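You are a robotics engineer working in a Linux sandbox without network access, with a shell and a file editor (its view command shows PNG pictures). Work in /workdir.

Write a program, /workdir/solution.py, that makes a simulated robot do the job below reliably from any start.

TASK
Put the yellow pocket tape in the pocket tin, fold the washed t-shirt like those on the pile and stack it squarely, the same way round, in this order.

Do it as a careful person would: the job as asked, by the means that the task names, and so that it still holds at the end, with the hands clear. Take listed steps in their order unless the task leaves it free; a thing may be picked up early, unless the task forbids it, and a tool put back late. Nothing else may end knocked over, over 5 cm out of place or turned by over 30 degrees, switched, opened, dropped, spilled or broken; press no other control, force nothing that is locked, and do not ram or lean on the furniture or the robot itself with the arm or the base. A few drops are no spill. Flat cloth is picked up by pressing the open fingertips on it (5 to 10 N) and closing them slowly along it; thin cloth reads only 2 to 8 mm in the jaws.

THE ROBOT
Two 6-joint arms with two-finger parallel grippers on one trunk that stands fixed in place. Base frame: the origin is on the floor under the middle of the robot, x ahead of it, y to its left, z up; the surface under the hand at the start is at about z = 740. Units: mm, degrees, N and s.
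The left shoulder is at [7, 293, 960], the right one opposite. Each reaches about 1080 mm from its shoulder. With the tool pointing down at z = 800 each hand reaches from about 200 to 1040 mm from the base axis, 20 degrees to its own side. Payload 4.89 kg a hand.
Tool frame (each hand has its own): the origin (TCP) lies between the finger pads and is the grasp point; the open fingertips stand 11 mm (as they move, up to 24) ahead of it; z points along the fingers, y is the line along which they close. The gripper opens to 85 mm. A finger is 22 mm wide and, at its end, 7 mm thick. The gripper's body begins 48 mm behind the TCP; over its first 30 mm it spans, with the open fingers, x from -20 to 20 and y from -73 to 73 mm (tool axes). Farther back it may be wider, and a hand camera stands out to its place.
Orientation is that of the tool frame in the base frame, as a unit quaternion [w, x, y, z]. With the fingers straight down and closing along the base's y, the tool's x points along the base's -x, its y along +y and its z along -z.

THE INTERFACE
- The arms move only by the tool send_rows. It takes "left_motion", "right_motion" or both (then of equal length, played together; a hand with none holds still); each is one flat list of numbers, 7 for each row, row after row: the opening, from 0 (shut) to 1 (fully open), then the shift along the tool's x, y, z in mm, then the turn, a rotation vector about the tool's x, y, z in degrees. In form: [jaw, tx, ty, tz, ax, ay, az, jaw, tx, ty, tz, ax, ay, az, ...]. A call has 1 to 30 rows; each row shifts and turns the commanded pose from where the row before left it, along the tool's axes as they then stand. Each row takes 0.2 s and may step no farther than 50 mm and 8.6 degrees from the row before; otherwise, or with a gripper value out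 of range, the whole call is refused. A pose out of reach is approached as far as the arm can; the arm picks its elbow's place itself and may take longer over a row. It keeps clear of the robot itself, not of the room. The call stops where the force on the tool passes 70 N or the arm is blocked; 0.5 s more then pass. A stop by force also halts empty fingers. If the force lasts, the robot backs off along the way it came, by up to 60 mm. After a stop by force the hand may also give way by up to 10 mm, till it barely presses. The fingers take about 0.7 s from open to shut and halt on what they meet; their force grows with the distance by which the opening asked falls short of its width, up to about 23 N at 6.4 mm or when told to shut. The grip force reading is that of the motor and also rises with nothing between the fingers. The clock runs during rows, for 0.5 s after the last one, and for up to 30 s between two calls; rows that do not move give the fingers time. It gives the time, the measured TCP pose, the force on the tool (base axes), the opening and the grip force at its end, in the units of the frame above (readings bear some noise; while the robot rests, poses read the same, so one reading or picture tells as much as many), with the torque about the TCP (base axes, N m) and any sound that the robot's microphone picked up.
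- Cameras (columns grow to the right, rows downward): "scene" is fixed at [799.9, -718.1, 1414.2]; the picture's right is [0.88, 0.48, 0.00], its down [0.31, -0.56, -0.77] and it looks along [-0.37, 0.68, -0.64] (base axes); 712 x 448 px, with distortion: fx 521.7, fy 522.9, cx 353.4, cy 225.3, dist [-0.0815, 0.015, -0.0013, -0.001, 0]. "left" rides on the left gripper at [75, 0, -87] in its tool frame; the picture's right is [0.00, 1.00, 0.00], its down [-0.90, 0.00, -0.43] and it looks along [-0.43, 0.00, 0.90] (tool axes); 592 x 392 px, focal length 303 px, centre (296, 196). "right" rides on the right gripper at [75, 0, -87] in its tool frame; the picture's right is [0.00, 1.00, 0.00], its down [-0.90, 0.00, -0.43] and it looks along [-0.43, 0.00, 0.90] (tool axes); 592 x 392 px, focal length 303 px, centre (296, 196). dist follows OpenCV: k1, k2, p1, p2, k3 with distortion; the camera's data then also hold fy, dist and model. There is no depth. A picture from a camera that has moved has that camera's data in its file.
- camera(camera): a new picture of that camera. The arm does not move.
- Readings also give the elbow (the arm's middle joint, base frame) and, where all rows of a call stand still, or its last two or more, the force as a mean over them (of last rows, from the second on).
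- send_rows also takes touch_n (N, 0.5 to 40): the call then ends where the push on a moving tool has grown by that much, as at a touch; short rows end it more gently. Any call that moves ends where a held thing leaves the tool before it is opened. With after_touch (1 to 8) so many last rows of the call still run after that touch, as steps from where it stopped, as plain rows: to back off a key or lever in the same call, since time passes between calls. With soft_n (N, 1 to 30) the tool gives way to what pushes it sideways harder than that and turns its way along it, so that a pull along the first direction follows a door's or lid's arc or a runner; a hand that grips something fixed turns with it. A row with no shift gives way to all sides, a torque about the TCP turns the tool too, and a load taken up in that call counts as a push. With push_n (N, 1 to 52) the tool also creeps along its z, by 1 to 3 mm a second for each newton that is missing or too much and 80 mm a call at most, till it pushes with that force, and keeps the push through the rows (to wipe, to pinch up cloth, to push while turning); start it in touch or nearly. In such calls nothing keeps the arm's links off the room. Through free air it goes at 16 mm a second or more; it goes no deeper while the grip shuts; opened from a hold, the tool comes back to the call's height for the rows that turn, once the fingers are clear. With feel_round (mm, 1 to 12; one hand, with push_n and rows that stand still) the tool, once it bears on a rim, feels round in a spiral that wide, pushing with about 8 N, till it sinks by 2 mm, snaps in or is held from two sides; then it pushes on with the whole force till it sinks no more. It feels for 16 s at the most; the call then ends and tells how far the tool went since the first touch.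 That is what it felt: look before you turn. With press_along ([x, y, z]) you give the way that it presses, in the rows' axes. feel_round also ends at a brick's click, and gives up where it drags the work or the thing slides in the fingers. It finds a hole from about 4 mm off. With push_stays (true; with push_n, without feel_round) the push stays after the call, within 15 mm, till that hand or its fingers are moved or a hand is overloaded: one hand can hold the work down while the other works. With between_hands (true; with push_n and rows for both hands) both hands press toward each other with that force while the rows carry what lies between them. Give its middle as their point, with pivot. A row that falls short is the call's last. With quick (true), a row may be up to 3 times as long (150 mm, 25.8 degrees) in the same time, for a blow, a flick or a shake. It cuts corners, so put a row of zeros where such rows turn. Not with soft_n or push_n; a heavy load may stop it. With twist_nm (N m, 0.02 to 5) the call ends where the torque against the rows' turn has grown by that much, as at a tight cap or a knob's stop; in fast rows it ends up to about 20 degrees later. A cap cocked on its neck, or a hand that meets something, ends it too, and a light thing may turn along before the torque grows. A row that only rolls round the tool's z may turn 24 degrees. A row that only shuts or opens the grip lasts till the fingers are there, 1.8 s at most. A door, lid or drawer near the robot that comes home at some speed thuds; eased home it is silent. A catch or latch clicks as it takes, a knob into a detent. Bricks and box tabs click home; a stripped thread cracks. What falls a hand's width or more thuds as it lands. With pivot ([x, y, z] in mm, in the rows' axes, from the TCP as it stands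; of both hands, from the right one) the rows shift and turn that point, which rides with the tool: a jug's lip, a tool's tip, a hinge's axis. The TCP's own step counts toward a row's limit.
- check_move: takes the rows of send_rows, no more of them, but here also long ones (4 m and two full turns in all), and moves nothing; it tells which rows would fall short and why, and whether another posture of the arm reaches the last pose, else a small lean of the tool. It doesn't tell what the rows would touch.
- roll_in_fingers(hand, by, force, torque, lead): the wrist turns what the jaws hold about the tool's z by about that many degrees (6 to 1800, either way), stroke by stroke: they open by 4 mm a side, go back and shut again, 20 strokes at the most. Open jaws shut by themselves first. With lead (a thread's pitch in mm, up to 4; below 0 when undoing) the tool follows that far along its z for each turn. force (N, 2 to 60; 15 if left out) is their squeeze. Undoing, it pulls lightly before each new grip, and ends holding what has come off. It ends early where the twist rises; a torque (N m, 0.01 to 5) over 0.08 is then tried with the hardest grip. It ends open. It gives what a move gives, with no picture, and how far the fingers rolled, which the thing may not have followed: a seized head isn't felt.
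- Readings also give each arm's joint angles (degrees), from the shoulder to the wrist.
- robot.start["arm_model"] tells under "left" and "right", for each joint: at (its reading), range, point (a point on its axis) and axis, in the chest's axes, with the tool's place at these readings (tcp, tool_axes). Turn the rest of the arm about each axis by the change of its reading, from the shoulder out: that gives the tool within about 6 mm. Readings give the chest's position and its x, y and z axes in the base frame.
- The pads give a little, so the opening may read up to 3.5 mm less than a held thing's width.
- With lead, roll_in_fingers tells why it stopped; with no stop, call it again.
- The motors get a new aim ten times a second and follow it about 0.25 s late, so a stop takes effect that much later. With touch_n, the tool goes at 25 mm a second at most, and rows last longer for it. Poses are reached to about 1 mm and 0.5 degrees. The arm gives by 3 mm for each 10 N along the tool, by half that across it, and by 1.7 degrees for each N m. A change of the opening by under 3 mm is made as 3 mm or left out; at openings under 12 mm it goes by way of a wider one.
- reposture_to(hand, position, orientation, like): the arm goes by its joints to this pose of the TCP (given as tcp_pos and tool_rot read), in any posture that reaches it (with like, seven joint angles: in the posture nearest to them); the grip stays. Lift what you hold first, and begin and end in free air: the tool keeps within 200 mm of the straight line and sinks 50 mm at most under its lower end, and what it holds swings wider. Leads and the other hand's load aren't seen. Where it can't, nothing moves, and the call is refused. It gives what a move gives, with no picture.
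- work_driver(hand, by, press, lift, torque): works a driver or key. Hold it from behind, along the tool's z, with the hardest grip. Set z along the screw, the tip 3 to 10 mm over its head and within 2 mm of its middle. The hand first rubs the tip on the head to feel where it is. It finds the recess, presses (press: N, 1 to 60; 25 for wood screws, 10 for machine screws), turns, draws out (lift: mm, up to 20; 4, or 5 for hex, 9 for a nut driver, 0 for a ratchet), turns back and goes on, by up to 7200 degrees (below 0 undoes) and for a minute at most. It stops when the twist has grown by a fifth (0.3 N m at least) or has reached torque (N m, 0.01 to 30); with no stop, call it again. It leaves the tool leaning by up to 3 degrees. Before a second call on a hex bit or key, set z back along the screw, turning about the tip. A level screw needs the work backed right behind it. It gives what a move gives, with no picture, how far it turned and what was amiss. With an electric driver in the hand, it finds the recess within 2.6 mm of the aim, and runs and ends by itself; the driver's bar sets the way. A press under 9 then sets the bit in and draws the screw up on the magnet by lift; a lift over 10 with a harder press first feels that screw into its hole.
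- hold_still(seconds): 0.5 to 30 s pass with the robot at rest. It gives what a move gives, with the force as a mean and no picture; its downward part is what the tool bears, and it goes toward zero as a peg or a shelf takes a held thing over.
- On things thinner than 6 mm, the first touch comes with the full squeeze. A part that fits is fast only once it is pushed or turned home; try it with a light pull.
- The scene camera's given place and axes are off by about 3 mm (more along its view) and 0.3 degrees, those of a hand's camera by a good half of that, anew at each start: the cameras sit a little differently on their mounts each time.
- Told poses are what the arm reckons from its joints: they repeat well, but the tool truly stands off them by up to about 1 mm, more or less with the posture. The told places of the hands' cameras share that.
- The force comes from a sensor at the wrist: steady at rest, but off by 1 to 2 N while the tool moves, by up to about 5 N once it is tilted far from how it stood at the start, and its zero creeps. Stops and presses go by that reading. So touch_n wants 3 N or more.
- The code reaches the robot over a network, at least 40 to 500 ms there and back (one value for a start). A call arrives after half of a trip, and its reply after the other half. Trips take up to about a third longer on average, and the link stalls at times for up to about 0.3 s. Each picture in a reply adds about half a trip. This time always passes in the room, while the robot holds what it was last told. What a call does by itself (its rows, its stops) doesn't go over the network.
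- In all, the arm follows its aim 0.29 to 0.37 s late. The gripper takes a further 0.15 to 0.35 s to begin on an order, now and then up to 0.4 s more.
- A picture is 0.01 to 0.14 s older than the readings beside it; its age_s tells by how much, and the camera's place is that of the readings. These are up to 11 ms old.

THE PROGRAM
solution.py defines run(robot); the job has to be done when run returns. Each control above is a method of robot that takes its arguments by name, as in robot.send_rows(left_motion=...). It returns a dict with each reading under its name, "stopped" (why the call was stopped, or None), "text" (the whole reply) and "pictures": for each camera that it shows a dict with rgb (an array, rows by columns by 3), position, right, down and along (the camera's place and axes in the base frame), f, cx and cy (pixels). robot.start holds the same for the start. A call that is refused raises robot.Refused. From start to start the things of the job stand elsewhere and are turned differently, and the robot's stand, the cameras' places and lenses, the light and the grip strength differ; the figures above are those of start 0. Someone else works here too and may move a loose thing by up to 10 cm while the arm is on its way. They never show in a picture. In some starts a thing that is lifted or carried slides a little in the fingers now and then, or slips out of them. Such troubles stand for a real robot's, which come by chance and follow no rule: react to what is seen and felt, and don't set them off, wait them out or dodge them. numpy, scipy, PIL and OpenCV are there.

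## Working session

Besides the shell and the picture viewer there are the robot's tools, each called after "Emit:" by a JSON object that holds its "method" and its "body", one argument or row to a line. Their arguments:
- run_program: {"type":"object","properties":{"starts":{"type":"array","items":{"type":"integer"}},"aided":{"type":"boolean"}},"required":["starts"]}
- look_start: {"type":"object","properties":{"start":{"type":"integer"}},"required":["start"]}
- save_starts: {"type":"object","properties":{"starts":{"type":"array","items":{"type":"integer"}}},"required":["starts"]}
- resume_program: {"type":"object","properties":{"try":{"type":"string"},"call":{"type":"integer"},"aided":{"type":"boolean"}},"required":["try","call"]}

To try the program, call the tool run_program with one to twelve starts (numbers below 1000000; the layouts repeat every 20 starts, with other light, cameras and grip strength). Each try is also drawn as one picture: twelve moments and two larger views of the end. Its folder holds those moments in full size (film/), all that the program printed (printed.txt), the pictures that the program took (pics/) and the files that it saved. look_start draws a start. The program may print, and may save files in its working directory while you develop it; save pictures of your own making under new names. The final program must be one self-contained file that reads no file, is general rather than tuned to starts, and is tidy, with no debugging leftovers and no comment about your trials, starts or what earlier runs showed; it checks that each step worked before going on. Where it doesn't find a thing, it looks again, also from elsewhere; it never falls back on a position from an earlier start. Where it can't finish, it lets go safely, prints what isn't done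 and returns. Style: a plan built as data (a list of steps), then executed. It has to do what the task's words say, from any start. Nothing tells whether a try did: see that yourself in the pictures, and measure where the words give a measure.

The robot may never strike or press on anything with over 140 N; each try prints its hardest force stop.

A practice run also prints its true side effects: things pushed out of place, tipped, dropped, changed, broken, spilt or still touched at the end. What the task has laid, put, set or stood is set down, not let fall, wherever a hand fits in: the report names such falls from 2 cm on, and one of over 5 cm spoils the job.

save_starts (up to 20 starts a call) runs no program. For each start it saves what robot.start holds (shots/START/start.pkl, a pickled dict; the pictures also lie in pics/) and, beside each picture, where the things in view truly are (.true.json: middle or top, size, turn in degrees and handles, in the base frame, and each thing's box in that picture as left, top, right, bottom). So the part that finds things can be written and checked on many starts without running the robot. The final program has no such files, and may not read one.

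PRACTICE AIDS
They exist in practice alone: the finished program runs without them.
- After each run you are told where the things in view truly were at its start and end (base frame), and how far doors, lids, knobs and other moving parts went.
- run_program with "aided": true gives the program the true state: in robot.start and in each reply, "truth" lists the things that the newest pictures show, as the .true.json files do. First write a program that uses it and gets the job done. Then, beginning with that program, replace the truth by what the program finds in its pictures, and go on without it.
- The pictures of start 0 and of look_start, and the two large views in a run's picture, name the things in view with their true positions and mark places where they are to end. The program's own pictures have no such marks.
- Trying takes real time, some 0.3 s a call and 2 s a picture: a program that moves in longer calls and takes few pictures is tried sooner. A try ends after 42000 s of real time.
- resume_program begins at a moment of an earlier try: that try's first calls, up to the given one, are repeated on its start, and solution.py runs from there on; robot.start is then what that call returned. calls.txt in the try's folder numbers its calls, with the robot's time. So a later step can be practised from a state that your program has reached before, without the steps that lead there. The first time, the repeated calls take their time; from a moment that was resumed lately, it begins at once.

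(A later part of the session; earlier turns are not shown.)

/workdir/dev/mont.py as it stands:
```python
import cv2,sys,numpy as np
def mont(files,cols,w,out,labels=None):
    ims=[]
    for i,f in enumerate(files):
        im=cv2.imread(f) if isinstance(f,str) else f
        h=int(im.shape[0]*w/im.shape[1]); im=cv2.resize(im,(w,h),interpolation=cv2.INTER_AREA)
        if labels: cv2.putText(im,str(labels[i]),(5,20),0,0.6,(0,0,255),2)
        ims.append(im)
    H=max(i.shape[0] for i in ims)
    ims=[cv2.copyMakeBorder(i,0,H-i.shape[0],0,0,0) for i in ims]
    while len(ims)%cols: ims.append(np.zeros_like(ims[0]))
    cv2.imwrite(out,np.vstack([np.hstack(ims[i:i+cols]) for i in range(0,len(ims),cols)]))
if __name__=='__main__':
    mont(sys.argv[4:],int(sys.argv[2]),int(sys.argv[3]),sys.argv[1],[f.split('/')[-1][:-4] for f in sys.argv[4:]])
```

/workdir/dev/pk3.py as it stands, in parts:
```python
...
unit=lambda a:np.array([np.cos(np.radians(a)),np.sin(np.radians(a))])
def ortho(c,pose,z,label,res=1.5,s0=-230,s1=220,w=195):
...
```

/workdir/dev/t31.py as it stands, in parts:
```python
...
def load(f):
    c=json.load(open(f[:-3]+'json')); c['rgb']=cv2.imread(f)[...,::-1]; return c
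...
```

Emit:
{"method": "run_program", "body": {
  "starts": [7405,7409,7417,7410,7413,7406,7408,7400,7404,7412,7419,7401]
}}

```text
start 7405: the program ran to its end; ended at 216 s after 88 calls; force stops 0; side effects: none; picture: runs/037_start7405/film.png
truly, at the start (base frame, mm): yellow pocket tape middle [292.0, 149.0, 753.0], turned 56.0 degrees; pocket tin top [521.0, 225.0, 743.0], turned -98.0 degrees; washed orange crew t-shirt middle [605.0, -190.0, 742.0], its own corners (two of the hem, then the upper outer ends) [[238.0, 59.0, 742.0], [238.0, -439.0, 742.0], [788.0, -552.0, 741.0], [787.0, 172.0, 741.0]], the middle of its top edge [919.0, -190.0, 742.0], 100% lying open; pocket tin middle [521.0, 225.0, 754.0], turned -8.0 degrees
truly, at the end (base frame, mm): yellow pocket tape middle [522.0, 228.0, 757.0], turned -7.0 degrees; pocket tin top [521.0, 225.0, 743.0], turned -98.0 degrees; washed orange crew t-shirt middle [469.0, -737.0, 810.0], its own corners (two of the hem, then the upper outer ends) [[611.0, -736.0, 800.0], [595.0, -793.0, 800.0], [521.0, -698.0, 800.0], [520.0, -804.0, 808.0]], the middle of its top edge [652.0, -775.0, 800.0], 29% lying open; folded orange crew t-shirt middle [481.0, -738.0, 789.0], turned -105.0 degrees; folded orange crew t-shirt middle [488.0, -745.0, 769.0], turned -104.0 degrees; folded orange crew t-shirt middle [492.0, -745.0, 749.0], turned -106.0 degrees; pocket tin middle [521.0, 225.0, 754.0], turned -8.0 degrees
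Done.

start 7409: the program ran to its end; ended at 217 s after 88 calls; force stops 0; side effects: none; picture: runs/037_start7409/film.png
truly, at the start (base frame, mm): yellow pocket tape middle [428.0, 325.0, 753.0], turned -164.0 degrees; pocket tin top [513.0, 186.0, 743.0], turned -107.0 degrees; washed orange crew t-shirt middle [705.0, -140.0, 742.0], its own corners (two of the hem, then the upper outer ends) [[338.0, 109.0, 742.0], [338.0, -389.0, 742.0], [887.0, -502.0, 741.0], [887.0, 222.0, 741.0]], the middle of its top edge [1018.0, -140.0, 742.0], 100% lying open; pocket tin middle [513.0, 186.0, 754.0], turned -17.0 degrees
truly, at the end (base frame, mm): yellow pocket tape middle [512.0, 185.0, 757.0], turned -107.0 degrees; pocket tin top [513.0, 186.0, 743.0], turned -107.0 degrees; washed orange crew t-shirt middle [547.0, -677.0, 811.0], its own corners (two of the hem, then the upper outer ends) [[687.0, -663.0, 801.0], [684.0, -738.0, 800.0], [608.0, -635.0, 800.0], [595.0, -738.0, 810.0]], the middle of its top edge [731.0, -681.0, 800.0], 29% lying open; folded orange crew t-shirt middle [560.0, -668.0, 789.0], turned -98.0 degrees; folded orange crew t-shirt middle [569.0, -681.0, 769.0], turned -97.0 degrees; folded orange crew t-shirt middle [575.0, -681.0, 749.0], turned -98.0 degrees; pocket tin middle [513.0, 186.0, 754.0], turned -17.0 degrees
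Done.

start 7417: the program ran to its end; ended at 243 s after 88 calls; force stops 0; side effects: none; picture: runs/037_start7417/film.png
truly, at the start (base frame, mm): yellow pocket tape middle [382.0, 8.0, 753.0], turned 95.0 degrees; pocket tin top [550.0, 147.0, 743.0], turned -81.0 degrees; washed orange crew t-shirt middle [705.0, -340.0, 742.0], its own corners (two of the hem, then the upper outer ends) [[338.0, -91.0, 742.0], [338.0, -589.0, 742.0], [887.0, -702.0, 741.0], [887.0, 22.0, 741.0]], the middle of its top edge [1018.0, -340.0, 742.0], 100% lying open; pocket tin middle [550.0, 147.0, 754.0], turned 9.0 degrees
truly, at the end (base frame, mm): yellow pocket tape middle [549.0, 145.0, 757.0], turned 9.0 degrees; pocket tin top [550.0, 147.0, 743.0], turned -81.0 degrees; washed orange crew t-shirt middle [625.0, -921.0, 811.0], its own corners (two of the hem, then the upper outer ends) [[750.0, -929.0, 800.0], [747.0, -989.0, 800.0], [676.0, -884.0, 800.0], [681.0, -953.0, 817.0]], the middle of its top edge [814.0, -950.0, 800.0], 29% lying open; pocket tin middle [550.0, 147.0, 754.0], turned 9.0 degrees; folded orange crew t-shirt middle [648.0, -918.0, 789.0], turned -104.0 degrees; folded orange crew t-shirt middle [655.0, -926.0, 769.0], turned -103.0 degrees; folded orange crew t-shirt middle [661.0, -926.0, 749.0], turned -104.0 degrees
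Done.

start 7410: the program ran to its end; ended at 266 s after 98 calls; force stops 0; side effects: none; picture: runs/037_start7410/film.png
truly, at the start (base frame, mm): yellow pocket tape middle [383.0, 127.0, 753.0], turned -125.0 degrees; pocket tin top [539.0, 259.0, 743.0], turned -118.0 degrees; washed orange crew t-shirt middle [655.0, -240.0, 742.0], its own corners (two of the hem, then the upper outer ends) [[288.0, 9.0, 742.0], [288.0, -489.0, 742.0], [837.0, -602.0, 741.0], [837.0, 122.0, 741.0]], the middle of its top edge [968.0, -240.0, 742.0], 100% lying open; pocket tin middle [539.0, 259.0, 754.0], turned -28.0 degrees
truly, at the end (base frame, mm): yellow pocket tape middle [537.0, 255.0, 757.0], turned -118.0 degrees; pocket tin top [539.0, 259.0, 743.0], turned -118.0 degrees; washed orange crew t-shirt middle [528.0, -800.0, 812.0], its own corners (two of the hem, then the upper outer ends) [[663.0, -786.0, 800.0], [644.0, -845.0, 801.0], [581.0, -748.0, 800.0], [589.0, -849.0, 814.0]], the middle of its top edge [716.0, -824.0, 800.0], 29% lying open; folded orange crew t-shirt middle [546.0, -800.0, 789.0], turned -99.0 degrees; pocket tin middle [539.0, 259.0, 754.0], turned -28.0 degrees; folded orange crew t-shirt middle [555.0, -812.0, 769.0], turned -98.0 degrees; folded orange crew t-shirt middle [560.0, -812.0, 749.0], turned -100.0 degrees
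Could not put the tape in the tin: stopped in row 7 (left hand): the held thing left the tool; the commanded pose is now the measured one.
Done.

start 7413: the program ran to its end; ended at 208 s after 88 calls; force stops 0; side effects: none; picture: runs/037_start7413/film.png
truly, at the start (base frame, mm): yellow pocket tape middle [366.0, 325.0, 753.0], turned 96.0 degrees; pocket tin top [565.0, 200.0, 743.0], turned -81.0 degrees; washed orange crew t-shirt middle [705.0, -140.0, 742.0], its own corners (two of the hem, then the upper outer ends) [[338.0, 109.0, 742.0], [338.0, -389.0, 742.0], [887.0, -502.0, 741.0], [887.0, 222.0, 741.0]], the middle of its top edge [1018.0, -140.0, 742.0], 100% lying open; pocket tin middle [565.0, 200.0, 754.0], turned 9.0 degrees
truly, at the end (base frame, mm): yellow pocket tape middle [567.0, 203.0, 757.0], turned 8.0 degrees; pocket tin top [565.0, 200.0, 743.0], turned -81.0 degrees; washed orange crew t-shirt middle [498.0, -604.0, 811.0], its own corners (two of the hem, then the upper outer ends) [[638.0, -569.0, 800.0], [621.0, -624.0, 800.0], [553.0, -552.0, 800.0], [554.0, -643.0, 814.0]], the middle of its top edge [686.0, -590.0, 800.0], 29% lying open; folded orange crew t-shirt middle [512.0, -600.0, 789.0], turned -93.0 degrees; folded orange crew t-shirt middle [523.0, -605.0, 769.0], turned -91.0 degrees; folded orange crew t-shirt middle [527.0, -608.0, 749.0], turned -93.0 degrees; pocket tin middle [565.0, 200.0, 754.0], turned 9.0 degrees
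Done.

start 7406: the program ran to its end; ended at 253 s after 88 calls; force stops 0; side effects: none; picture: runs/037_start7406/film.png
truly, at the start (base frame, mm): yellow pocket tape middle [337.0, 211.0, 753.0], turned 11.0 degrees; pocket tin top [566.0, 151.0, 743.0], turned -115.0 degrees; washed orange crew t-shirt middle [655.0, -240.0, 742.0], its own corners (two of the hem, then the upper outer ends) [[288.0, 9.0, 742.0], [288.0, -489.0, 742.0], [837.0, -602.0, 741.0], [837.0, 122.0, 741.0]], the middle of its top edge [968.0, -240.0, 742.0], 100% lying open; pocket tin middle [566.0, 151.0, 754.0], turned -25.0 degrees
truly, at the end (base frame, mm): yellow pocket tape middle [566.0, 150.0, 757.0], turned 65.0 degrees; pocket tin top [566.0, 151.0, 743.0], turned -115.0 degrees; washed orange crew t-shirt middle [577.0, -814.0, 811.0], its own corners (two of the hem, then the upper outer ends) [[699.0, -795.0, 800.0], [707.0, -852.0, 800.0], [633.0, -768.0, 800.0], [644.0, -870.0, 809.0]], the middle of its top edge [761.0, -814.0, 802.0], 28% lying open; folded orange crew t-shirt middle [588.0, -813.0, 789.0], turned -96.0 degrees; folded orange crew t-shirt middle [597.0, -821.0, 769.0], turned -94.0 degrees; folded orange crew t-shirt middle [603.0, -822.0, 749.0], turned -96.0 degrees; pocket tin middle [566.0, 151.0, 754.0], turned -25.0 degrees
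Done.

start 7408: the program ran to its end; ended at 237 s after 93 calls; force stops 0; side effects: none; picture: runs/037_start7408/film.png
truly, at the start (base frame, mm): yellow pocket tape middle [401.0, 55.0, 753.0], turned 9.0 degrees; pocket tin top [571.0, 31.0, 743.0], turned -101.0 degrees; washed orange crew t-shirt middle [705.0, -290.0, 742.0], its own corners (two of the hem, then the upper outer ends) [[338.0, -41.0, 742.0], [338.0, -539.0, 742.0], [888.0, -652.0, 741.0], [887.0, 72.0, 741.0]], the middle of its top edge [1019.0, -290.0, 742.0], 100% lying open; pocket tin middle [571.0, 31.0, 754.0], turned -11.0 degrees; folded orange crew t-shirt middle [584.0, -806.0, 789.0], turned -90.0 degrees
truly, at the end (base frame, mm): yellow pocket tape middle [571.0, 28.0, 757.0], turned 79.0 degrees; pocket tin top [571.0, 31.0, 743.0], turned -101.0 degrees; washed orange crew t-shirt middle [568.0, -803.0, 811.0], its own corners (two of the hem, then the upper outer ends) [[709.0, -765.0, 800.0], [716.0, -810.0, 800.0], [605.0, -749.0, 800.0], [627.0, -841.0, 808.0]], the middle of its top edge [748.0, -781.0, 800.0], 28% lying open; folded orange crew t-shirt middle [583.0, -801.0, 789.0], turned -88.0 degrees; folded orange crew t-shirt middle [592.0, -800.0, 769.0], turned -87.0 degrees; folded orange crew t-shirt middle [597.0, -803.0, 749.0], turned -89.0 degrees; pocket tin middle [571.0, 31.0, 754.0], turned -11.0 degrees
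Done.

start 7400: the program ran to its end; ended at 238 s after 91 calls; force stops 0; side effects: none; picture: runs/037_start7400/film.png
truly, at the start (base frame, mm): yellow pocket tape middle [393.0, -2.0, 753.0], turned -93.0 degrees; pocket tin top [587.0, 74.0, 743.0], turned -58.0 degrees; washed orange crew t-shirt middle [605.0, -340.0, 742.0], its own corners (two of the hem, then the upper outer ends) [[238.0, -91.0, 742.0], [238.0, -589.0, 742.0], [787.0, -702.0, 741.0], [787.0, 22.0, 741.0]], the middle of its top edge [918.0, -340.0, 742.0], 100% lying open; pocket tin middle [587.0, 74.0, 754.0], turned 32.0 degrees
truly, at the end (base frame, mm): yellow pocket tape middle [586.0, 76.0, 757.0], turned -148.0 degrees; pocket tin top [587.0, 74.0, 743.0], turned -58.0 degrees; washed orange crew t-shirt middle [501.0, -880.0, 811.0], its own corners (two of the hem, then the upper outer ends) [[631.0, -843.0, 800.0], [633.0, -909.0, 800.0], [556.0, -833.0, 800.0], [573.0, -912.0, 816.0]], the middle of its top edge [689.0, -871.0, 800.0], 28% lying open; folded orange crew t-shirt middle [516.0, -877.0, 789.0], turned -93.0 degrees; folded orange crew t-shirt middle [526.0, -884.0, 769.0], turned -92.0 degrees; folded orange crew t-shirt middle [532.0, -886.0, 749.0], turned -94.0 degrees; pocket tin middle [587.0, 74.0, 754.0], turned 32.0 degrees
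Done.

start 7404: the program ran to its end; ended at 212 s after 90 calls; force stops 0; side effects: none; picture: runs/037_start7404/film.png
truly, at the start (base frame, mm): yellow pocket tape middle [400.0, 119.0, 753.0], turned 66.0 degrees; pocket tin top [659.0, 160.0, 743.0], turned -73.0 degrees; washed orange crew t-shirt middle [705.0, -290.0, 742.0], its own corners (two of the hem, then the upper outer ends) [[338.0, -41.0, 742.0], [338.0, -539.0, 742.0], [888.0, -652.0, 741.0], [887.0, 72.0, 741.0]], the middle of its top edge [1019.0, -290.0, 742.0], 100% lying open; pocket tin middle [659.0, 160.0, 754.0], turned 17.0 degrees
truly, at the end (base frame, mm): yellow pocket tape middle [661.0, 162.0, 757.0], turned 18.0 degrees; pocket tin top [659.0, 160.0, 743.0], turned -73.0 degrees; washed orange crew t-shirt middle [520.0, -851.0, 812.0], its own corners (two of the hem, then the upper outer ends) [[661.0, -798.0, 800.0], [635.0, -849.0, 800.0], [559.0, -815.0, 800.0], [598.0, -904.0, 819.0]], the middle of its top edge [705.0, -840.0, 800.0], 28% lying open; folded orange crew t-shirt middle [541.0, -844.0, 789.0], turned -89.0 degrees; folded orange crew t-shirt middle [550.0, -846.0, 769.0], turned -88.0 degrees; folded orange crew t-shirt middle [556.0, -848.0, 749.0], turned -89.0 degrees; pocket tin middle [659.0, 160.0, 754.0], turned 17.0 degrees
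Done.

start 7412: the program ran to its end; ended at 214 s after 92 calls; force stops 0; side effects: none; picture: runs/037_start7412/film.png
truly, at the start (base frame, mm): yellow pocket tape middle [350.0, 97.0, 753.0], turned -34.0 degrees; pocket tin top [540.0, 158.0, 743.0], turned -58.0 degrees; washed orange crew t-shirt middle [655.0, -290.0, 742.0], its own corners (two of the hem, then the upper outer ends) [[288.0, -41.0, 742.0], [288.0, -539.0, 742.0], [837.0, -652.0, 741.0], [837.0, 72.0, 741.0]], the middle of its top edge [968.0, -290.0, 742.0], 100% lying open; pocket tin middle [540.0, 158.0, 754.0], turned 32.0 degrees
truly, at the end (base frame, mm): yellow pocket tape middle [539.0, 159.0, 757.0], turned -58.0 degrees; pocket tin top [540.0, 158.0, 743.0], turned -58.0 degrees; washed orange crew t-shirt middle [474.0, -799.0, 811.0], its own corners (two of the hem, then the upper outer ends) [[601.0, -745.0, 800.0], [620.0, -826.0, 800.0], [526.0, -745.0, 800.0], [549.0, -833.0, 815.0]], the middle of its top edge [658.0, -767.0, 800.0], 29% lying open; folded orange crew t-shirt middle [483.0, -794.0, 789.0], turned -87.0 degrees; folded orange crew t-shirt middle [492.0, -793.0, 769.0], turned -86.0 degrees; folded orange crew t-shirt middle [497.0, -795.0, 749.0], turned -87.0 degrees; pocket tin middle [540.0, 158.0, 754.0], turned 32.0 degrees
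Done.

start 7419: the program ran to its end; ended at 262 s after 109 calls; force stops 0; side effects: none; picture: runs/037_start7419/film.png
truly, at the start (base frame, mm): yellow pocket tape middle [384.0, 220.0, 753.0], turned 8.0 degrees; pocket tin top [524.0, 89.0, 743.0], turned -63.0 degrees; washed orange crew t-shirt middle [655.0, -240.0, 742.0], its own corners (two of the hem, then the upper outer ends) [[288.0, 9.0, 742.0], [288.0, -489.0, 742.0], [838.0, -602.0, 741.0], [837.0, 122.0, 741.0]], the middle of its top edge [969.0, -240.0, 742.0], 100% lying open; pocket tin middle [524.0, 89.0, 754.0], turned 27.0 degrees
truly, at the end (base frame, mm): yellow pocket tape middle [515.0, 84.0, 757.0], turned -63.0 degrees; pocket tin top [515.0, 88.0, 743.0], turned -64.0 degrees; washed orange crew t-shirt middle [590.0, -837.0, 811.0], its own corners (two of the hem, then the upper outer ends) [[706.0, -731.0, 800.0], [721.0, -800.0, 800.0], [611.0, -776.0, 800.0], [661.0, -842.0, 808.0]], the middle of its top edge [753.0, -753.0, 800.0], 29% lying open; folded orange crew t-shirt middle [603.0, -820.0, 789.0], turned -68.0 degrees; folded orange crew t-shirt middle [609.0, -830.0, 769.0], turned -67.0 degrees; folded orange crew t-shirt middle [613.0, -830.0, 749.0], turned -68.0 degrees; pocket tin middle [515.0, 88.0, 754.0], turned 26.0 degrees
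Could not put the tape in the tin: the jaws did not close on it.
Could not put the tape in the tin: stopped in row 7 (left hand): the held thing left the tool; the commanded pose is now the measured one.
Done.

start 7401: the program ran to its end; ended at 223 s after 88 calls; force stops 0; side effects: none; picture: runs/037_start7401/film.png
truly, at the start (base frame, mm): yellow pocket tape middle [288.0, 157.0, 753.0], turned -133.0 degrees; pocket tin top [535.0, 206.0, 743.0], turned -91.0 degrees; washed orange crew t-shirt middle [605.0, -190.0, 742.0], its own corners (two of the hem, then the upper outer ends) [[238.0, 59.0, 742.0], [238.0, -439.0, 742.0], [788.0, -552.0, 741.0], [787.0, 172.0, 741.0]], the middle of its top edge [919.0, -190.0, 742.0], 100% lying open; pocket tin middle [535.0, 206.0, 754.0], turned -1.0 degrees
truly, at the end (base frame, mm): yellow pocket tape middle [536.0, 208.0, 757.0], turned 179.0 degrees; pocket tin top [535.0, 206.0, 743.0], turned -91.0 degrees; washed orange crew t-shirt middle [441.0, -732.0, 811.0], its own corners (two of the hem, then the upper outer ends) [[574.0, -736.0, 800.0], [561.0, -791.0, 801.0], [512.0, -694.0, 800.0], [500.0, -781.0, 810.0]], the middle of its top edge [627.0, -766.0, 800.0], 29% lying open; folded orange crew t-shirt middle [460.0, -729.0, 789.0], turned -105.0 degrees; folded orange crew t-shirt middle [467.0, -735.0, 769.0], turned -104.0 degrees; folded orange crew t-shirt middle [471.0, -736.0, 749.0], turned -105.0 degrees; pocket tin middle [535.0, 206.0, 754.0], turned -1.0 degrees
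Done.
```

```bash
cd /workdir/dev; export OMP_NUM_THREADS=1; python pk4.py 037; python t45.py 037; cat pk4.py t45.py pk3.py
```

```text
037_start7400  cross [[3.1, 4.3]] side [[7.6, 6.5]] left [134. 136. 141. 142.] right [145. 144. 145. 140.]
037_start7401  cross [[4.3, 4.1]] side [[8.4, 7.2]] left [131. 130. 134. 134.] right [142. 149. 146. 142.]
037_start7404  cross [[3.2, 4.0]] side [[7.6, 6.4]] left [136. 136. 139. 142.] right [136. 144. 144. 135.]
037_start7405  cross [[4.0, 4.8]] side [[6.8, 7.5]] left [137. 140. 145. 145.] right [138. 144. 139. 136.]
037_start7406  cross [[8.5, 3.3]] side [[7.8, 7.8]] left [134. 132. 136. 136.] right [137. 135. 135. 135.]
037_start7408  cross [[3.7, 4.1]] side [[5.9, 8.1]] left [138. 142. 141. 144.] right [149. 144. 137. 134.]
037_start7409  cross [[4.5, 4.0]] side [[7.7, 8.0]] left [134. 133. 136. 137.] right [149. 149. 152. 148.]
037_start7410  cross [[3.9, 3.9]] side [[7.5, 7.3]] left [134. 138. 140. 137.] right [149. 148. 144. 138.]
037_start7412  cross [[3.6, 3.6]] side [[6.7, 6.7]] left [134. 137. 142. 144.] right [134. 145. 146. 144.]
037_start7413  cross [[4.1, 3.6]] side [[7.2, 7.7]] left [137. 141. 142. 141.] right [162. 148. 144. 136.]
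037_start7417  cross [[4.8, 3.5]] side [[6.8, 8.0]] left [133. 136. 136. 135.] right [169. 152. 145. 140.]
037_start7419  cross [[4.3, 4.3]] side [[8.9, 6.8]] left [135. 133. 137. 138.] right [164. 154. 152. 147.]
12 12 single: mean  [135. 136. 139. 140.] [148. 146. 144. 140.] sd [2. 3. 3. 4.] [11.  5.  5.  5.] max [138. 142. 145. 145.] [169. 154. 152. 148.]
"""compact packet montage: top view and the side view of the right crease corner; sorted by label"""
import sys,glob,pickle,numpy as np,cv2
from mont import mont
from pk3 import ortho,unit
cells=[]
F=sum((glob.glob(f'/workdir/runs/{r}*/stack.pkl') for r in sys.argv[1:]),[])
for lab,n,_,d in sorted((d["label"],int(f.split("start")[-1].split("/")[0]),f,d) for f in F for d in [pickle.load(open(f,"rb"))]):
    a=ortho(d['top'],d['pose'],812,f"{n} L{n%20} {lab}",res=1.5,s0=-205,s1=200,w=180); b=np.zeros((90,240,3),np.uint8)
    if 'side' in d:
        c=d['side']; p=d['pose']; P=np.r_[p[:2]-60*unit(p[2])-130*unit(p[2]+90),800]; r=np.array([c['right'],c['down'],c['along']])@(P-c['position']); u,v=r[:2]/r[2]*c['f']+[c['cx'],c['cy']]
        b=cv2.getRectSubPix(np.array(c['rgb'])[...,::-1].copy(),(240,90),(float(u),float(v)))[::-1]
    cells.append(np.vstack([a,b]))
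mont(cells,6,240,'/workdir/dev/a.png')
"""final packet edges (pile frame) from stack.pkl"""
import sys,glob,re,json,pickle
exec(''.join(open(f'/workdir/dev/src/{f}.py').read() for f in ('a_head','b_vision')))
num=lambda s:np.array([float(v) for v in s.split()])
np.set_printoptions(linewidth=200,suppress=True,precision=0)
def edges(top,pose,z=808):
    v=View(top); out=[]
    for p0,d,span in (((0,100),(0,1),(-150,-40,60,120)),((0,-100),(0,-1),(-150,-40,60,120))):
        out.append([100+(v.sample('cloth',placed(pose,np.array(p0)+np.arange(90)[:,None,None]*np.array(d)+np.array([(s+k,0) for k in (-6,0,6)])),z)>0).mean(1).sum() for s in span])
    return np.array(out)
if __name__=='__main__':
  rows=[]
  for f in sorted(sum((glob.glob(f'/workdir/runs/{r}*/stack.pkl') for r in sys.argv[1:]),[])):
    d=pickle.load(open(f,'rb')); log=open(f[:-9]+'log.txt').read(); i=log.rfind('found half-folded')
    W=[[float(w) for w in re.findall(r' w([\d.]+)',l)] for l in log[i:].split('\n') if 'grip<pinch' in l]
    Wc=[[float(w) for w in re.findall(r' w([\d.]+)',l)] for l in log[:i].split('\n') if 'grip<pinch' in l]
    e=edges(d['top'],d['pose']); rows.append((len(W),e))
    if len(W)>1 or len(Wc)>1 or len(sys.argv)==2: print(f.split('/')[3],d['label'],'cross',Wc,'side',W,'left',e[0],'right',e[1])
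  E=np.array([e for k,e in rows if k==1]); print(len(rows),len(E),'single: mean',E.mean(0).tolist().__repr__()[:0],E.mean(0)[0],E.mean(0)[1],'sd',E.std(0)[0],E.std(0)[1],'max',E.max(0)[0],E.max(0)[1])
"""packet views from stack.pkl"""
import sys,glob,pickle,os,numpy as np,cv2
sys.path.insert(0,'/workdir/dev')
from mont import mont
unit=lambda a:np.array([np.cos(np.radians(a)),np.sin(np.radians(a))])
def ortho(c,pose,z,label,res=1.5,s0=-230,s1=220,w=195):
    S,T=np.meshgrid(np.arange(s1,s0,-res),np.arange(w,-w,-res),indexing='ij')
    P=np.array(pose[:2])+S[...,None]*unit(pose[2])+T[...,None]*unit(pose[2]+90)
    r=(np.concatenate([P,np.full(S.shape+(1,),z)],-1)-c['position'])@np.array([c['right'],c['down'],c['along']]).T
    uv=np.float32(r[...,:2]/r[...,2:]*c['f']+[c['cx']-.5,c['cy']-.5])
    im=cv2.remap(np.array(c['rgb'])[...,::-1].copy(),uv[...,0],uv[...,1],cv2.INTER_CUBIC)
    px=lambda s,t:(int(round((w-t)/res)),int(round((s1-s)/res)))
    cv2.rectangle(im,px(-186,-143),px(186,143),(0,255,0),1); cv2.putText(im,label,(3,14),0,0.5,(255,255,255),1)
    return im
if __name__=='__main__':
    cells=[]
    for f in sorted(sum((glob.glob(f'/workdir/runs/{r}*/stack.pkl') for r in sys.argv[1:]),[]),key=lambda f:int(f.split('start')[-1].split('/')[0])%20):
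        d=pickle.load(open(f,'rb')); n=int(f.split('start')[-1].split('/')[0])
        a=ortho(d['top'],d['pose'],812,f"{n} L{n%20} {d['label']}")
        b=np.zeros((300,186,3),np.uint8)
        if 'side' in d: b=cv2.resize(cv2.rotate(np.array(d['side']['rgb'])[110:370,110:530,::-1],cv2.ROTATE_90_CLOCKWISE),(186,300),interpolation=cv2.INTER_AREA)
        cells.append(np.hstack([a,b]))
    mont(cells,3,cells[0].shape[1],'/workdir/dev/a.png')
```

View /workdir/dev/a.png

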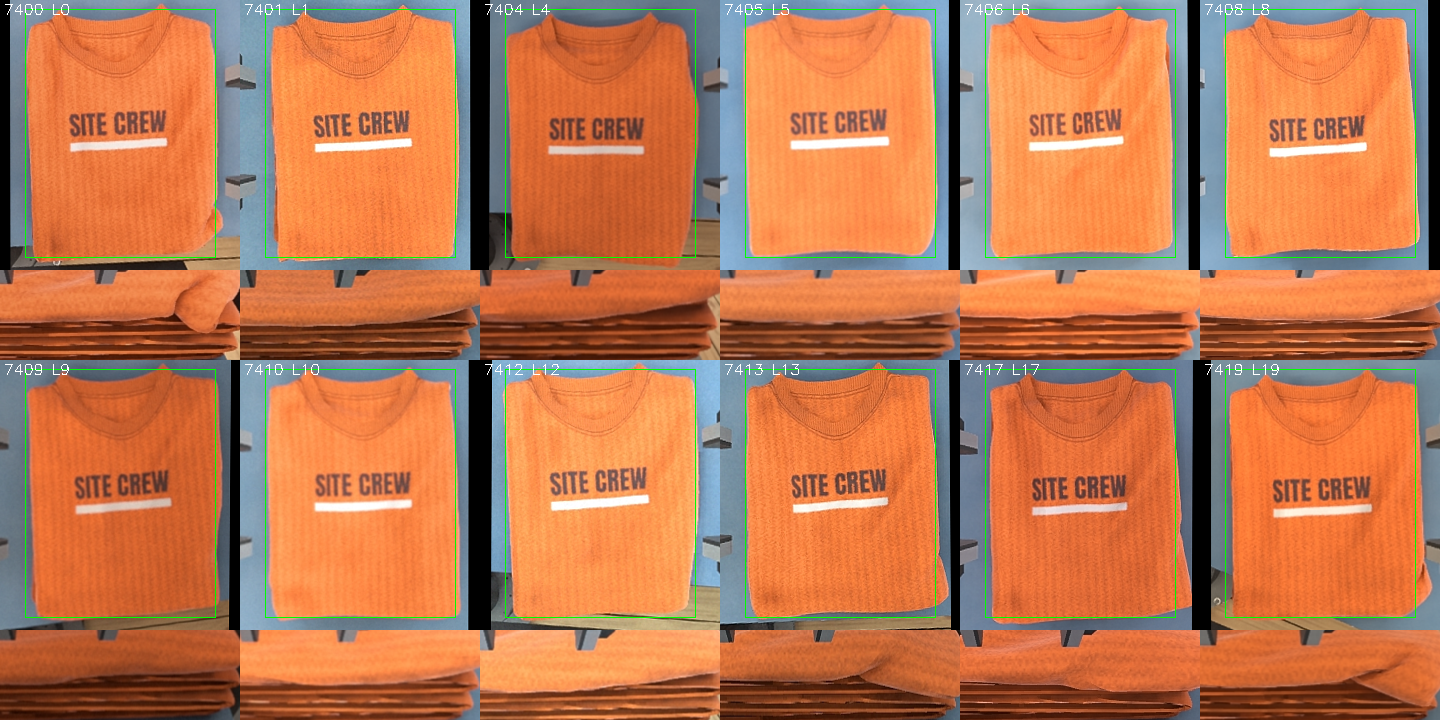

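```bash
cd /workdir/dev; export OMP_NUM_THREADS=1; ls ../runs/037_start7413/pics | grep -v json | tr '\n' ' '; cat mont.py; F=""; for n in 7400 7413 7417 7419 7405 7409 7404 7408; do F="$F $(ls ../runs/037_start$n/pics/*scene.png | tail -1)"; done; python mont.py a.png 3 600 $F
```

```text
000_left.png 000_right.png 000_scene.png 002_left.png 003_right.png 006_left.png 007_right.png 010_left.png 012_left.png 024_left.png 026_left.png 029_right.png 033_left.png 034_right.png 040_scene.png 042_scene.png 046_scene.png 051_scene.png 053_right.png 056_right.png 067_right.png 069_right.png 073_left.png 074_right.png 080_scene.png 082_scene.png 085_scene.png 087_scene.png 091_scene.png 093_right.png 095_right.png 105_right.png import cv2,sys,numpy as np
def mont(files,cols,w,out,labels=None):
    ims=[]
    for i,f in enumerate(files):
        im=cv2.imread(f) if isinstance(f,str) else f
        h=int(im.shape[0]*w/im.shape[1]); im=cv2.resize(im,(w,h),interpolation=cv2.INTER_AREA)
        if labels: cv2.putText(im,str(labels[i]),(5,20),0,0.6,(0,0,255),2)
        ims.append(im)
    H=max(i.shape[0] for i in ims)
    ims=[cv2.copyMakeBorder(i,0,H-i.shape[0],0,0,0) for i in ims]
    while len(ims)%cols: ims.append(np.zeros_like(ims[0]))
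    cv2.imwrite(out,np.vstack([np.hstack(ims[i:i+cols]) for i in range(0,len(ims),cols)]))
if __name__=='__main__':
    mont(sys.argv[4:],int(sys.argv[2]),int(sys.argv[3]),sys.argv[1],[f.split('/')[-1][:-4] for f in sys.argv[4:]])
```

View /workdir/dev/a.png

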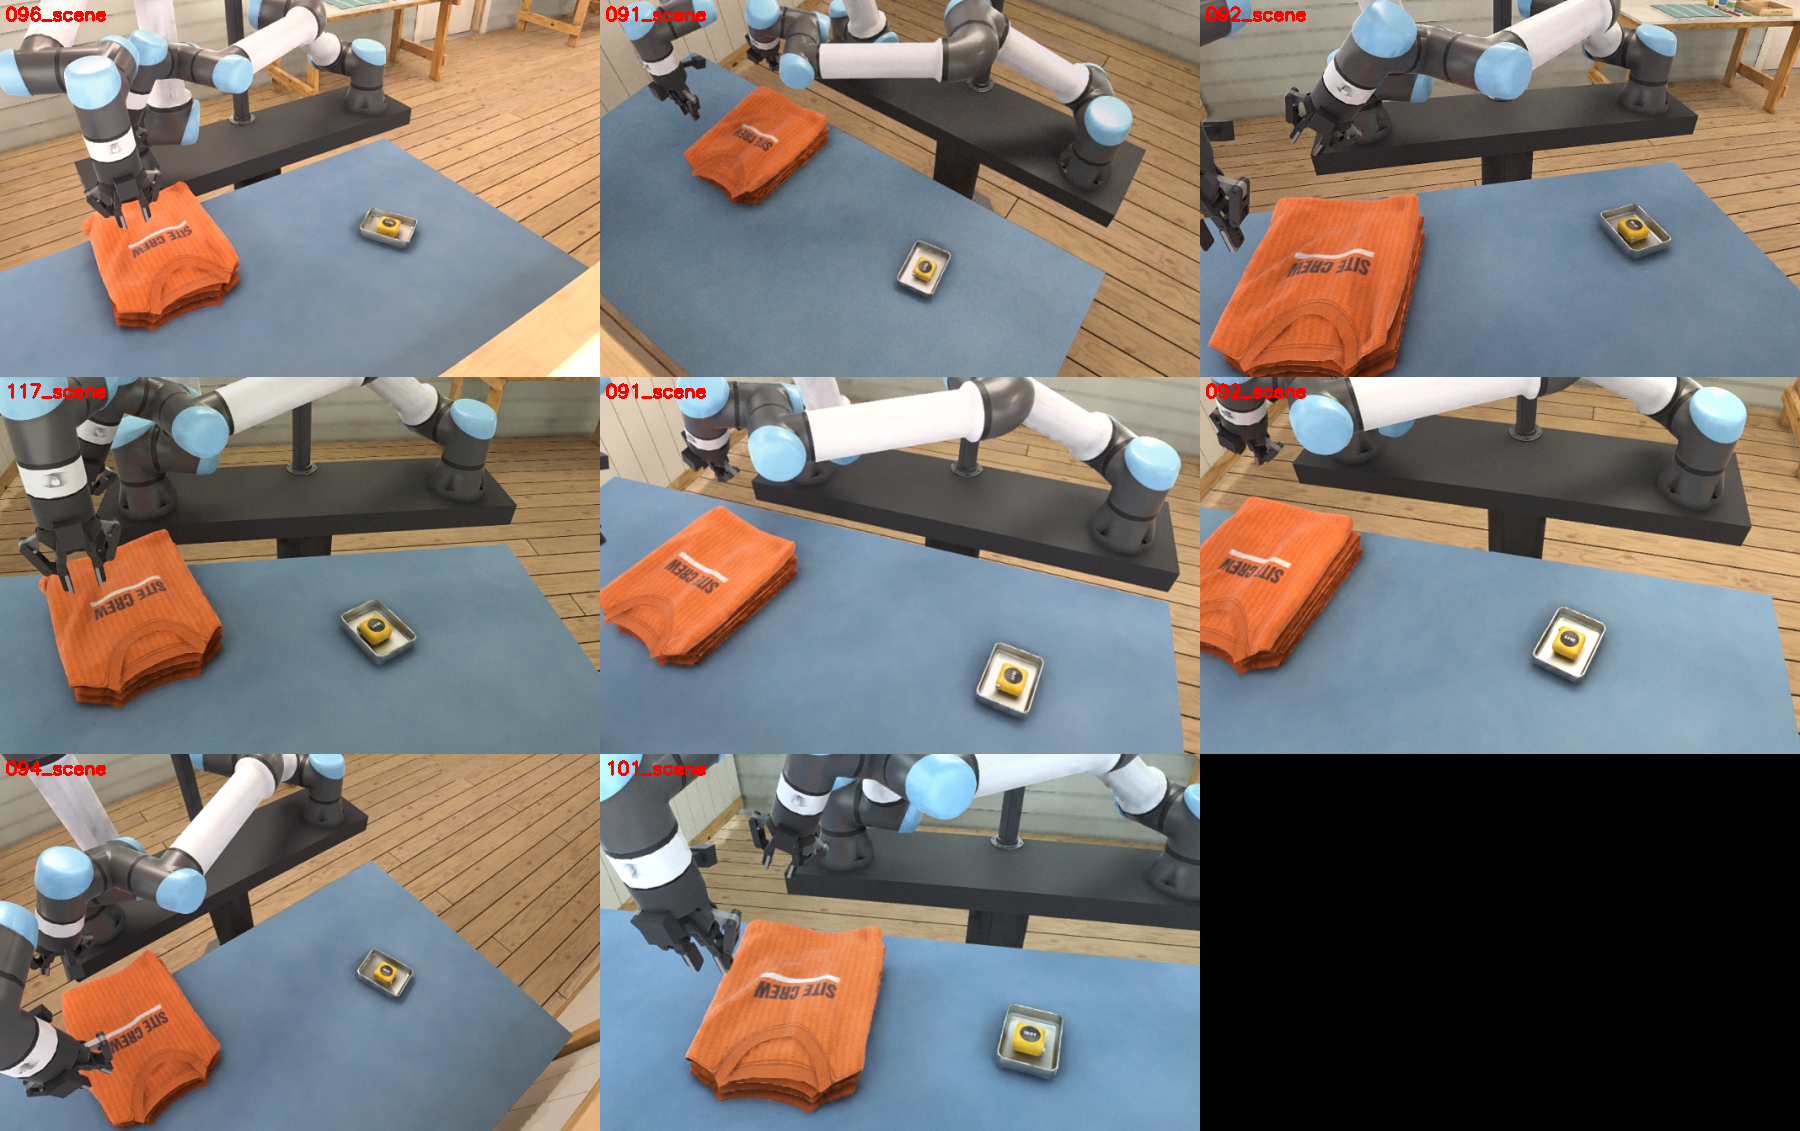

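```bash
cd /workdir/dev; export OMP_NUM_THREADS=1; cat > t47.py <<'E'
import sys,pickle,numpy as np,cv2
from mont import mont
from pk3 import ortho,unit
cells=[];c2=[]
for n in sys.argv[1:]:
    d=pickle.load(open(f'/workdir/runs/{n}/stack.pkl','rb'))
    a=ortho(d['top'],d['pose'],812,n,res=0.6,s0=-215,s1=10,w=200)[:,330:]
    c=d['side']; p=d['pose']; P=np.r_[p[:2]-110*unit(p[2])-130*unit(p[2]+90),810]; r=np.array([c['right'],c['down'],c['along']])@(P-c['position']); u,v=r[:2]/r[2]*c['f']+[c['cx'],c['cy']]
    b=cv2.getRectSubPix(np.array(c['rgb'])[...,::-1].copy(),(200,130),(float(u),float(v)))[::-1,::-1]
    b=cv2.resize(b,(a.shape[1],int(130*a.shape[1]/200)),interpolation=cv2.INTER_CUBIC)
    cells.append(np.vstack([a,b]))
mont(cells,5,cells[0].shape[1],'a.png')
E
python t47.py 037_start7400 037_start7413 037_start7417 037_start7419 037_start7409; cat x14.py; tail -32 ../runs/037_start7413/log.txt | cut -c1-260
```

```text
# ======================= EXPERIMENT: several lays per start, seen halfway back
HANG, TURN, AFTER = SIDE_FOLDS.lay[:3]; LOOK = (-13.5, -25, 128, 0, 6, 0)
def _add(rows, *d): return [tuple(np.add(r, d)) for r in rows]
VARS = dict(
    B=dict(),
    K=dict(skew=-25),
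    P=dict(pitch=-22),
    Z=dict(lay=[HANG, *_add([TURN, AFTER, LOOK], 0, -10, 0, -14, 0, 0)]),
    J=dict(skew=25),
    A=dict(lay=[HANG, TURN, (-6, -85, 245, 0, 12, 0), (-13.5, -10, 180, 0, 6, 0)]),
    W=dict(span=10),
    R=dict(lay=[HANG, *_add([TURN, AFTER, LOOK], -12, 0, 0, 0, -36, 0)]),
)
def variant_keys(path, pile, lay=(HANG, TURN, AFTER, LOOK), skew=0, pitch=0, span=0):
    rows = finer(stations(pile, lay, PILE_TOP), 4)
    keys = between(path, LEG * finer([2, 3, 4, 4.5], 4))
    keys[..., :3] = fingertips(rows, SIDE_FOLDS.span + span); keys[..., 3] += (rows[:, 3] - pile[2])[:, None]
    keys[:, LEFT, 3] += skew; keys[:, LEFT, 4:] += pitch * unit(pile[2])
    for _ in range(30):
        m = margins(keys, 2000, pile); keys[m[:, 1] < 6, LEFT, 4:] += unit(pile[2] - 90)
        keys[m[:, 0] < 6, RIGHT, 4:] += 0.7 * unit(pile[2] + 90); keys[m[:, 7] < 6, RIGHT, 4:] += unit(pile[2])
    return keys
_fold0 = Job.fold
def _fold(self, fold, paths):
    if fold.thing is not FOLDED: return _fold0(self, fold, paths)
    global LABEL
    h = self.hands; path = self.approach(fold, paths); self.pinch(fold, path[0])
    h.follow(path[1:LEG + 1], step=40, ramp=5); h.follow(path[LEG + 1:2 * LEG + 1], step=35, ramp=5)
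    names = list(VARS); k = (START // 20 * 3 + START % 20) % len(names); names = names[k:] + names[:k]
    trials = []
    for name in names:
        keys = variant_keys(path, self.pile, **VARS[name])
        room = margins(keys, h.far_edge, self.pile).min(); print('   VARIANT', name, 'room', room)
        if room < -6: name = 'b'; keys = variant_keys(path, self.pile)
        try:
            h.follow(keys[:1], step=40, ramp=4); h.rest(0.6); snap(h.robot, 'left'); hang = LAST[-1]
            h.follow(keys[1:5], step=25, ramp=4); h.follow(keys[5:], step=20, ramp=3)
        except Trouble as e: print('   variant failed', e); name += '!'
        snap(h.robot, 'left'); trials.append(dict(name=name, hang=hang, left=LAST[-1], w=h.width(LEFT)))
        pickle.dump((self.pile, trials), open('trials.pkl', 'wb'))
        if min(map(h.width, BOTH)) < 1: break
    LABEL = name; _print(' '.join(t['name'] for t in trials))
    h.follow(path[5 * LEG:], step=20, ramp=4); self.release()
    h.follow(path[path[:, :, 2].min(1) > fold.floor + 130][-1:])
Job.fold = _fold
112.1 (1462) move<slide_pile<fetch_pile               | [ 513 -582  735  -93    0    0] F[ 0 -3  0] w85.2 
113.3 (1466) move<slide_pile<fetch_pile               | [ 513 -606  734  -93    0    0] F[0 0 0] w85.2 
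120.2 (1480) travel<look<find<see_pile<slide_pile<fetch_pi | [ 450  330 1000    0    0    0] F[0 0 0] w33.6 | [ 517 -377 1155   88    0  -12] F[0 0 0] w85.2 
   found pile [ 518.7 -420.7   -2. ] shift [-2.2  7.7  0.5] []
124.0 (1491) travel<look<find<see_folded<fold_onto_pile | [ 450  330 1000    0    0    0] F[0 0 0] w33.6 | [ 585  -14 1158   91    0  -12] F[-1  0  0] w85.2 
   found half-folded shirt [573.3 445.8 -88.6] shift [ 0.4 -0.2  0. ] 
132.5 (1510) travel<approach<fold<fold_onto_pile      | [714  93 893 -89   0   6] F[ 0 -1  0] w59.5 | [ 721 -178  893  -88    0    3] F[0 0 0] w60.0 
   CHECK [ 21.3  24.9 290.7 393.8 270.  194.9  44.9 220.8 387.3 260.3 417.6] every row is in reach
   MOVED? 0 34 2.5
134.9 (1518) pinch<fold<fold_onto_pile                | [714  92 778 -89   0   6] F[ 0 -1  0] w59.5 | [ 720 -179  777  -89    0    2] F[0 0 0] w60.0 
136.4 (1546) pinch<fold<fold_onto_pile                | [714  92 749 -89   0   6] F[0 0 0] w59.5 | [ 721 -179  748  -89    0    2] F[0 0 0] w60.0 
146.4 (2080) grip<pinch<fold<fold_onto_pile           | [715  93 746 -88   0   6] F[1 0 8] w7.2 | [ 722 -178  744  -89    0    2] F[-1  1  8] w7.7 
150.8 (2365) fold<fold_onto_pile                      | [ 615   93 1238  -89  -12   -8] F[ 0 -1 -1] w6.7 | [ 622 -180 1239  -88    0    1] F[ 0  1 -1] w4.8 
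155.6 (2643) fold<fold_onto_pile                      | [ 366 -336 1305   -2  -13  -35] F[0 0 0] w6.5 | [ 636 -345 1304   -2   -1    0] F[ 0  1 -1] w4.8 
162.4 (3143) fold<fold_onto_pile                      | [ 373 -560 1055   -2  -12  -51] F[ 0 -1  1] w6.5 | [ 642 -571 1067   -2   -1    0] F[-1  0  0] w4.8 
168.0 (3638) fold<fold_onto_pile                      | [ 366 -307  818   -2   -6    0] F[ 0 -2  2] w6.0 | [ 636 -315  819   -2   -3    0] F[ 0 -1  0] w4.8 
169.8 (3782) grip<release<fold<fold_onto_pile         | [ 366 -307  817   -2   -6    0] F[ 0 -1  0] w34.1 | [ 636 -315  819   -2   -3    0] F[0 0 0] w33.6 
171.5 (3879) withdraw<release<fold<fold_onto_pile     | [ 370 -307  877   -2   -6    0] F[ 0 -1  0] w34.1 | [ 637 -315  880   -2   -3    0] F[0 0 0] w33.6 
173.5 (3885) fold<fold_onto_pile                      | [ 371 -473  970   -2  -14  -26] F[ 0 -1  0] w34.1 | [ 642 -482  979   -2   -3    0] F[0 1 0] w33.6 
178.5 (3902) travel<look<find<check_stack             | [447 330 996   0   0   0] F[ 0 -1  0] w34.1 | [ 520 -370 1156   88    0  -12] F[ 0  0 -1] w33.6 
   found stack [ 522.7 -422.5    1.1] shift [ 4.1 -1.7  3.1] []
182.2 (3915) travel<sideviews                         | [448 330 997   0   0   0] F[ 0 -1  0] w34.1 | [ 510 -643  921   88    1   20] F[0 1 1] w33.6 
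188.8 (3938) travel<slide_pile<return_pile            | [450 330 999   0   0   0] F[ 0 -1  0] w34.1 | [ 523 -242  855  -92    0  -10] F[0 0 0] w85.2 
190.4 (3944) move<slide_pile<return_pile              | [ 525 -243  808  -92   -1  -10] F[0 0 0] w85.2 
194.3 (3957) move<slide_pile<return_pile              | [ 525 -243  735  -92    0  -10] F[0 0 0] w85.2 
195.9 (3962) move<slide_pile<return_pile              | [ 524 -266  734  -92    0  -10] F[0 0 0] w85.2 
199.1 (4120) move<slide_pile<return_pile              | [ 516 -456  734  -92    0  -10] F[0 4 0] w85.2 
200.4 (4156) move<slide_pile<return_pile              | [ 519 -432  734  -92    0  -10] F[ 0 -1  0] w85.2 
204.0 (4168) travel<look<find<see_pile<slide_pile<return_p | [ 450  331 1000    0    0    0] F[0 0 0] w34.1 | [ 511 -661 1155  -92    0   12] F[0 1 0] w85.2 
   found stack [ 522.  -602.7    1.2] shift [8.9 7.4 3.2] []
208.4 (4181) travel<park                              | [ 450  330 1001    0    0    0] F[0 0 0] w34.1 | [ 451 -680 1000    0    0    0] F[0 0 1] w85.2 
Done.
```

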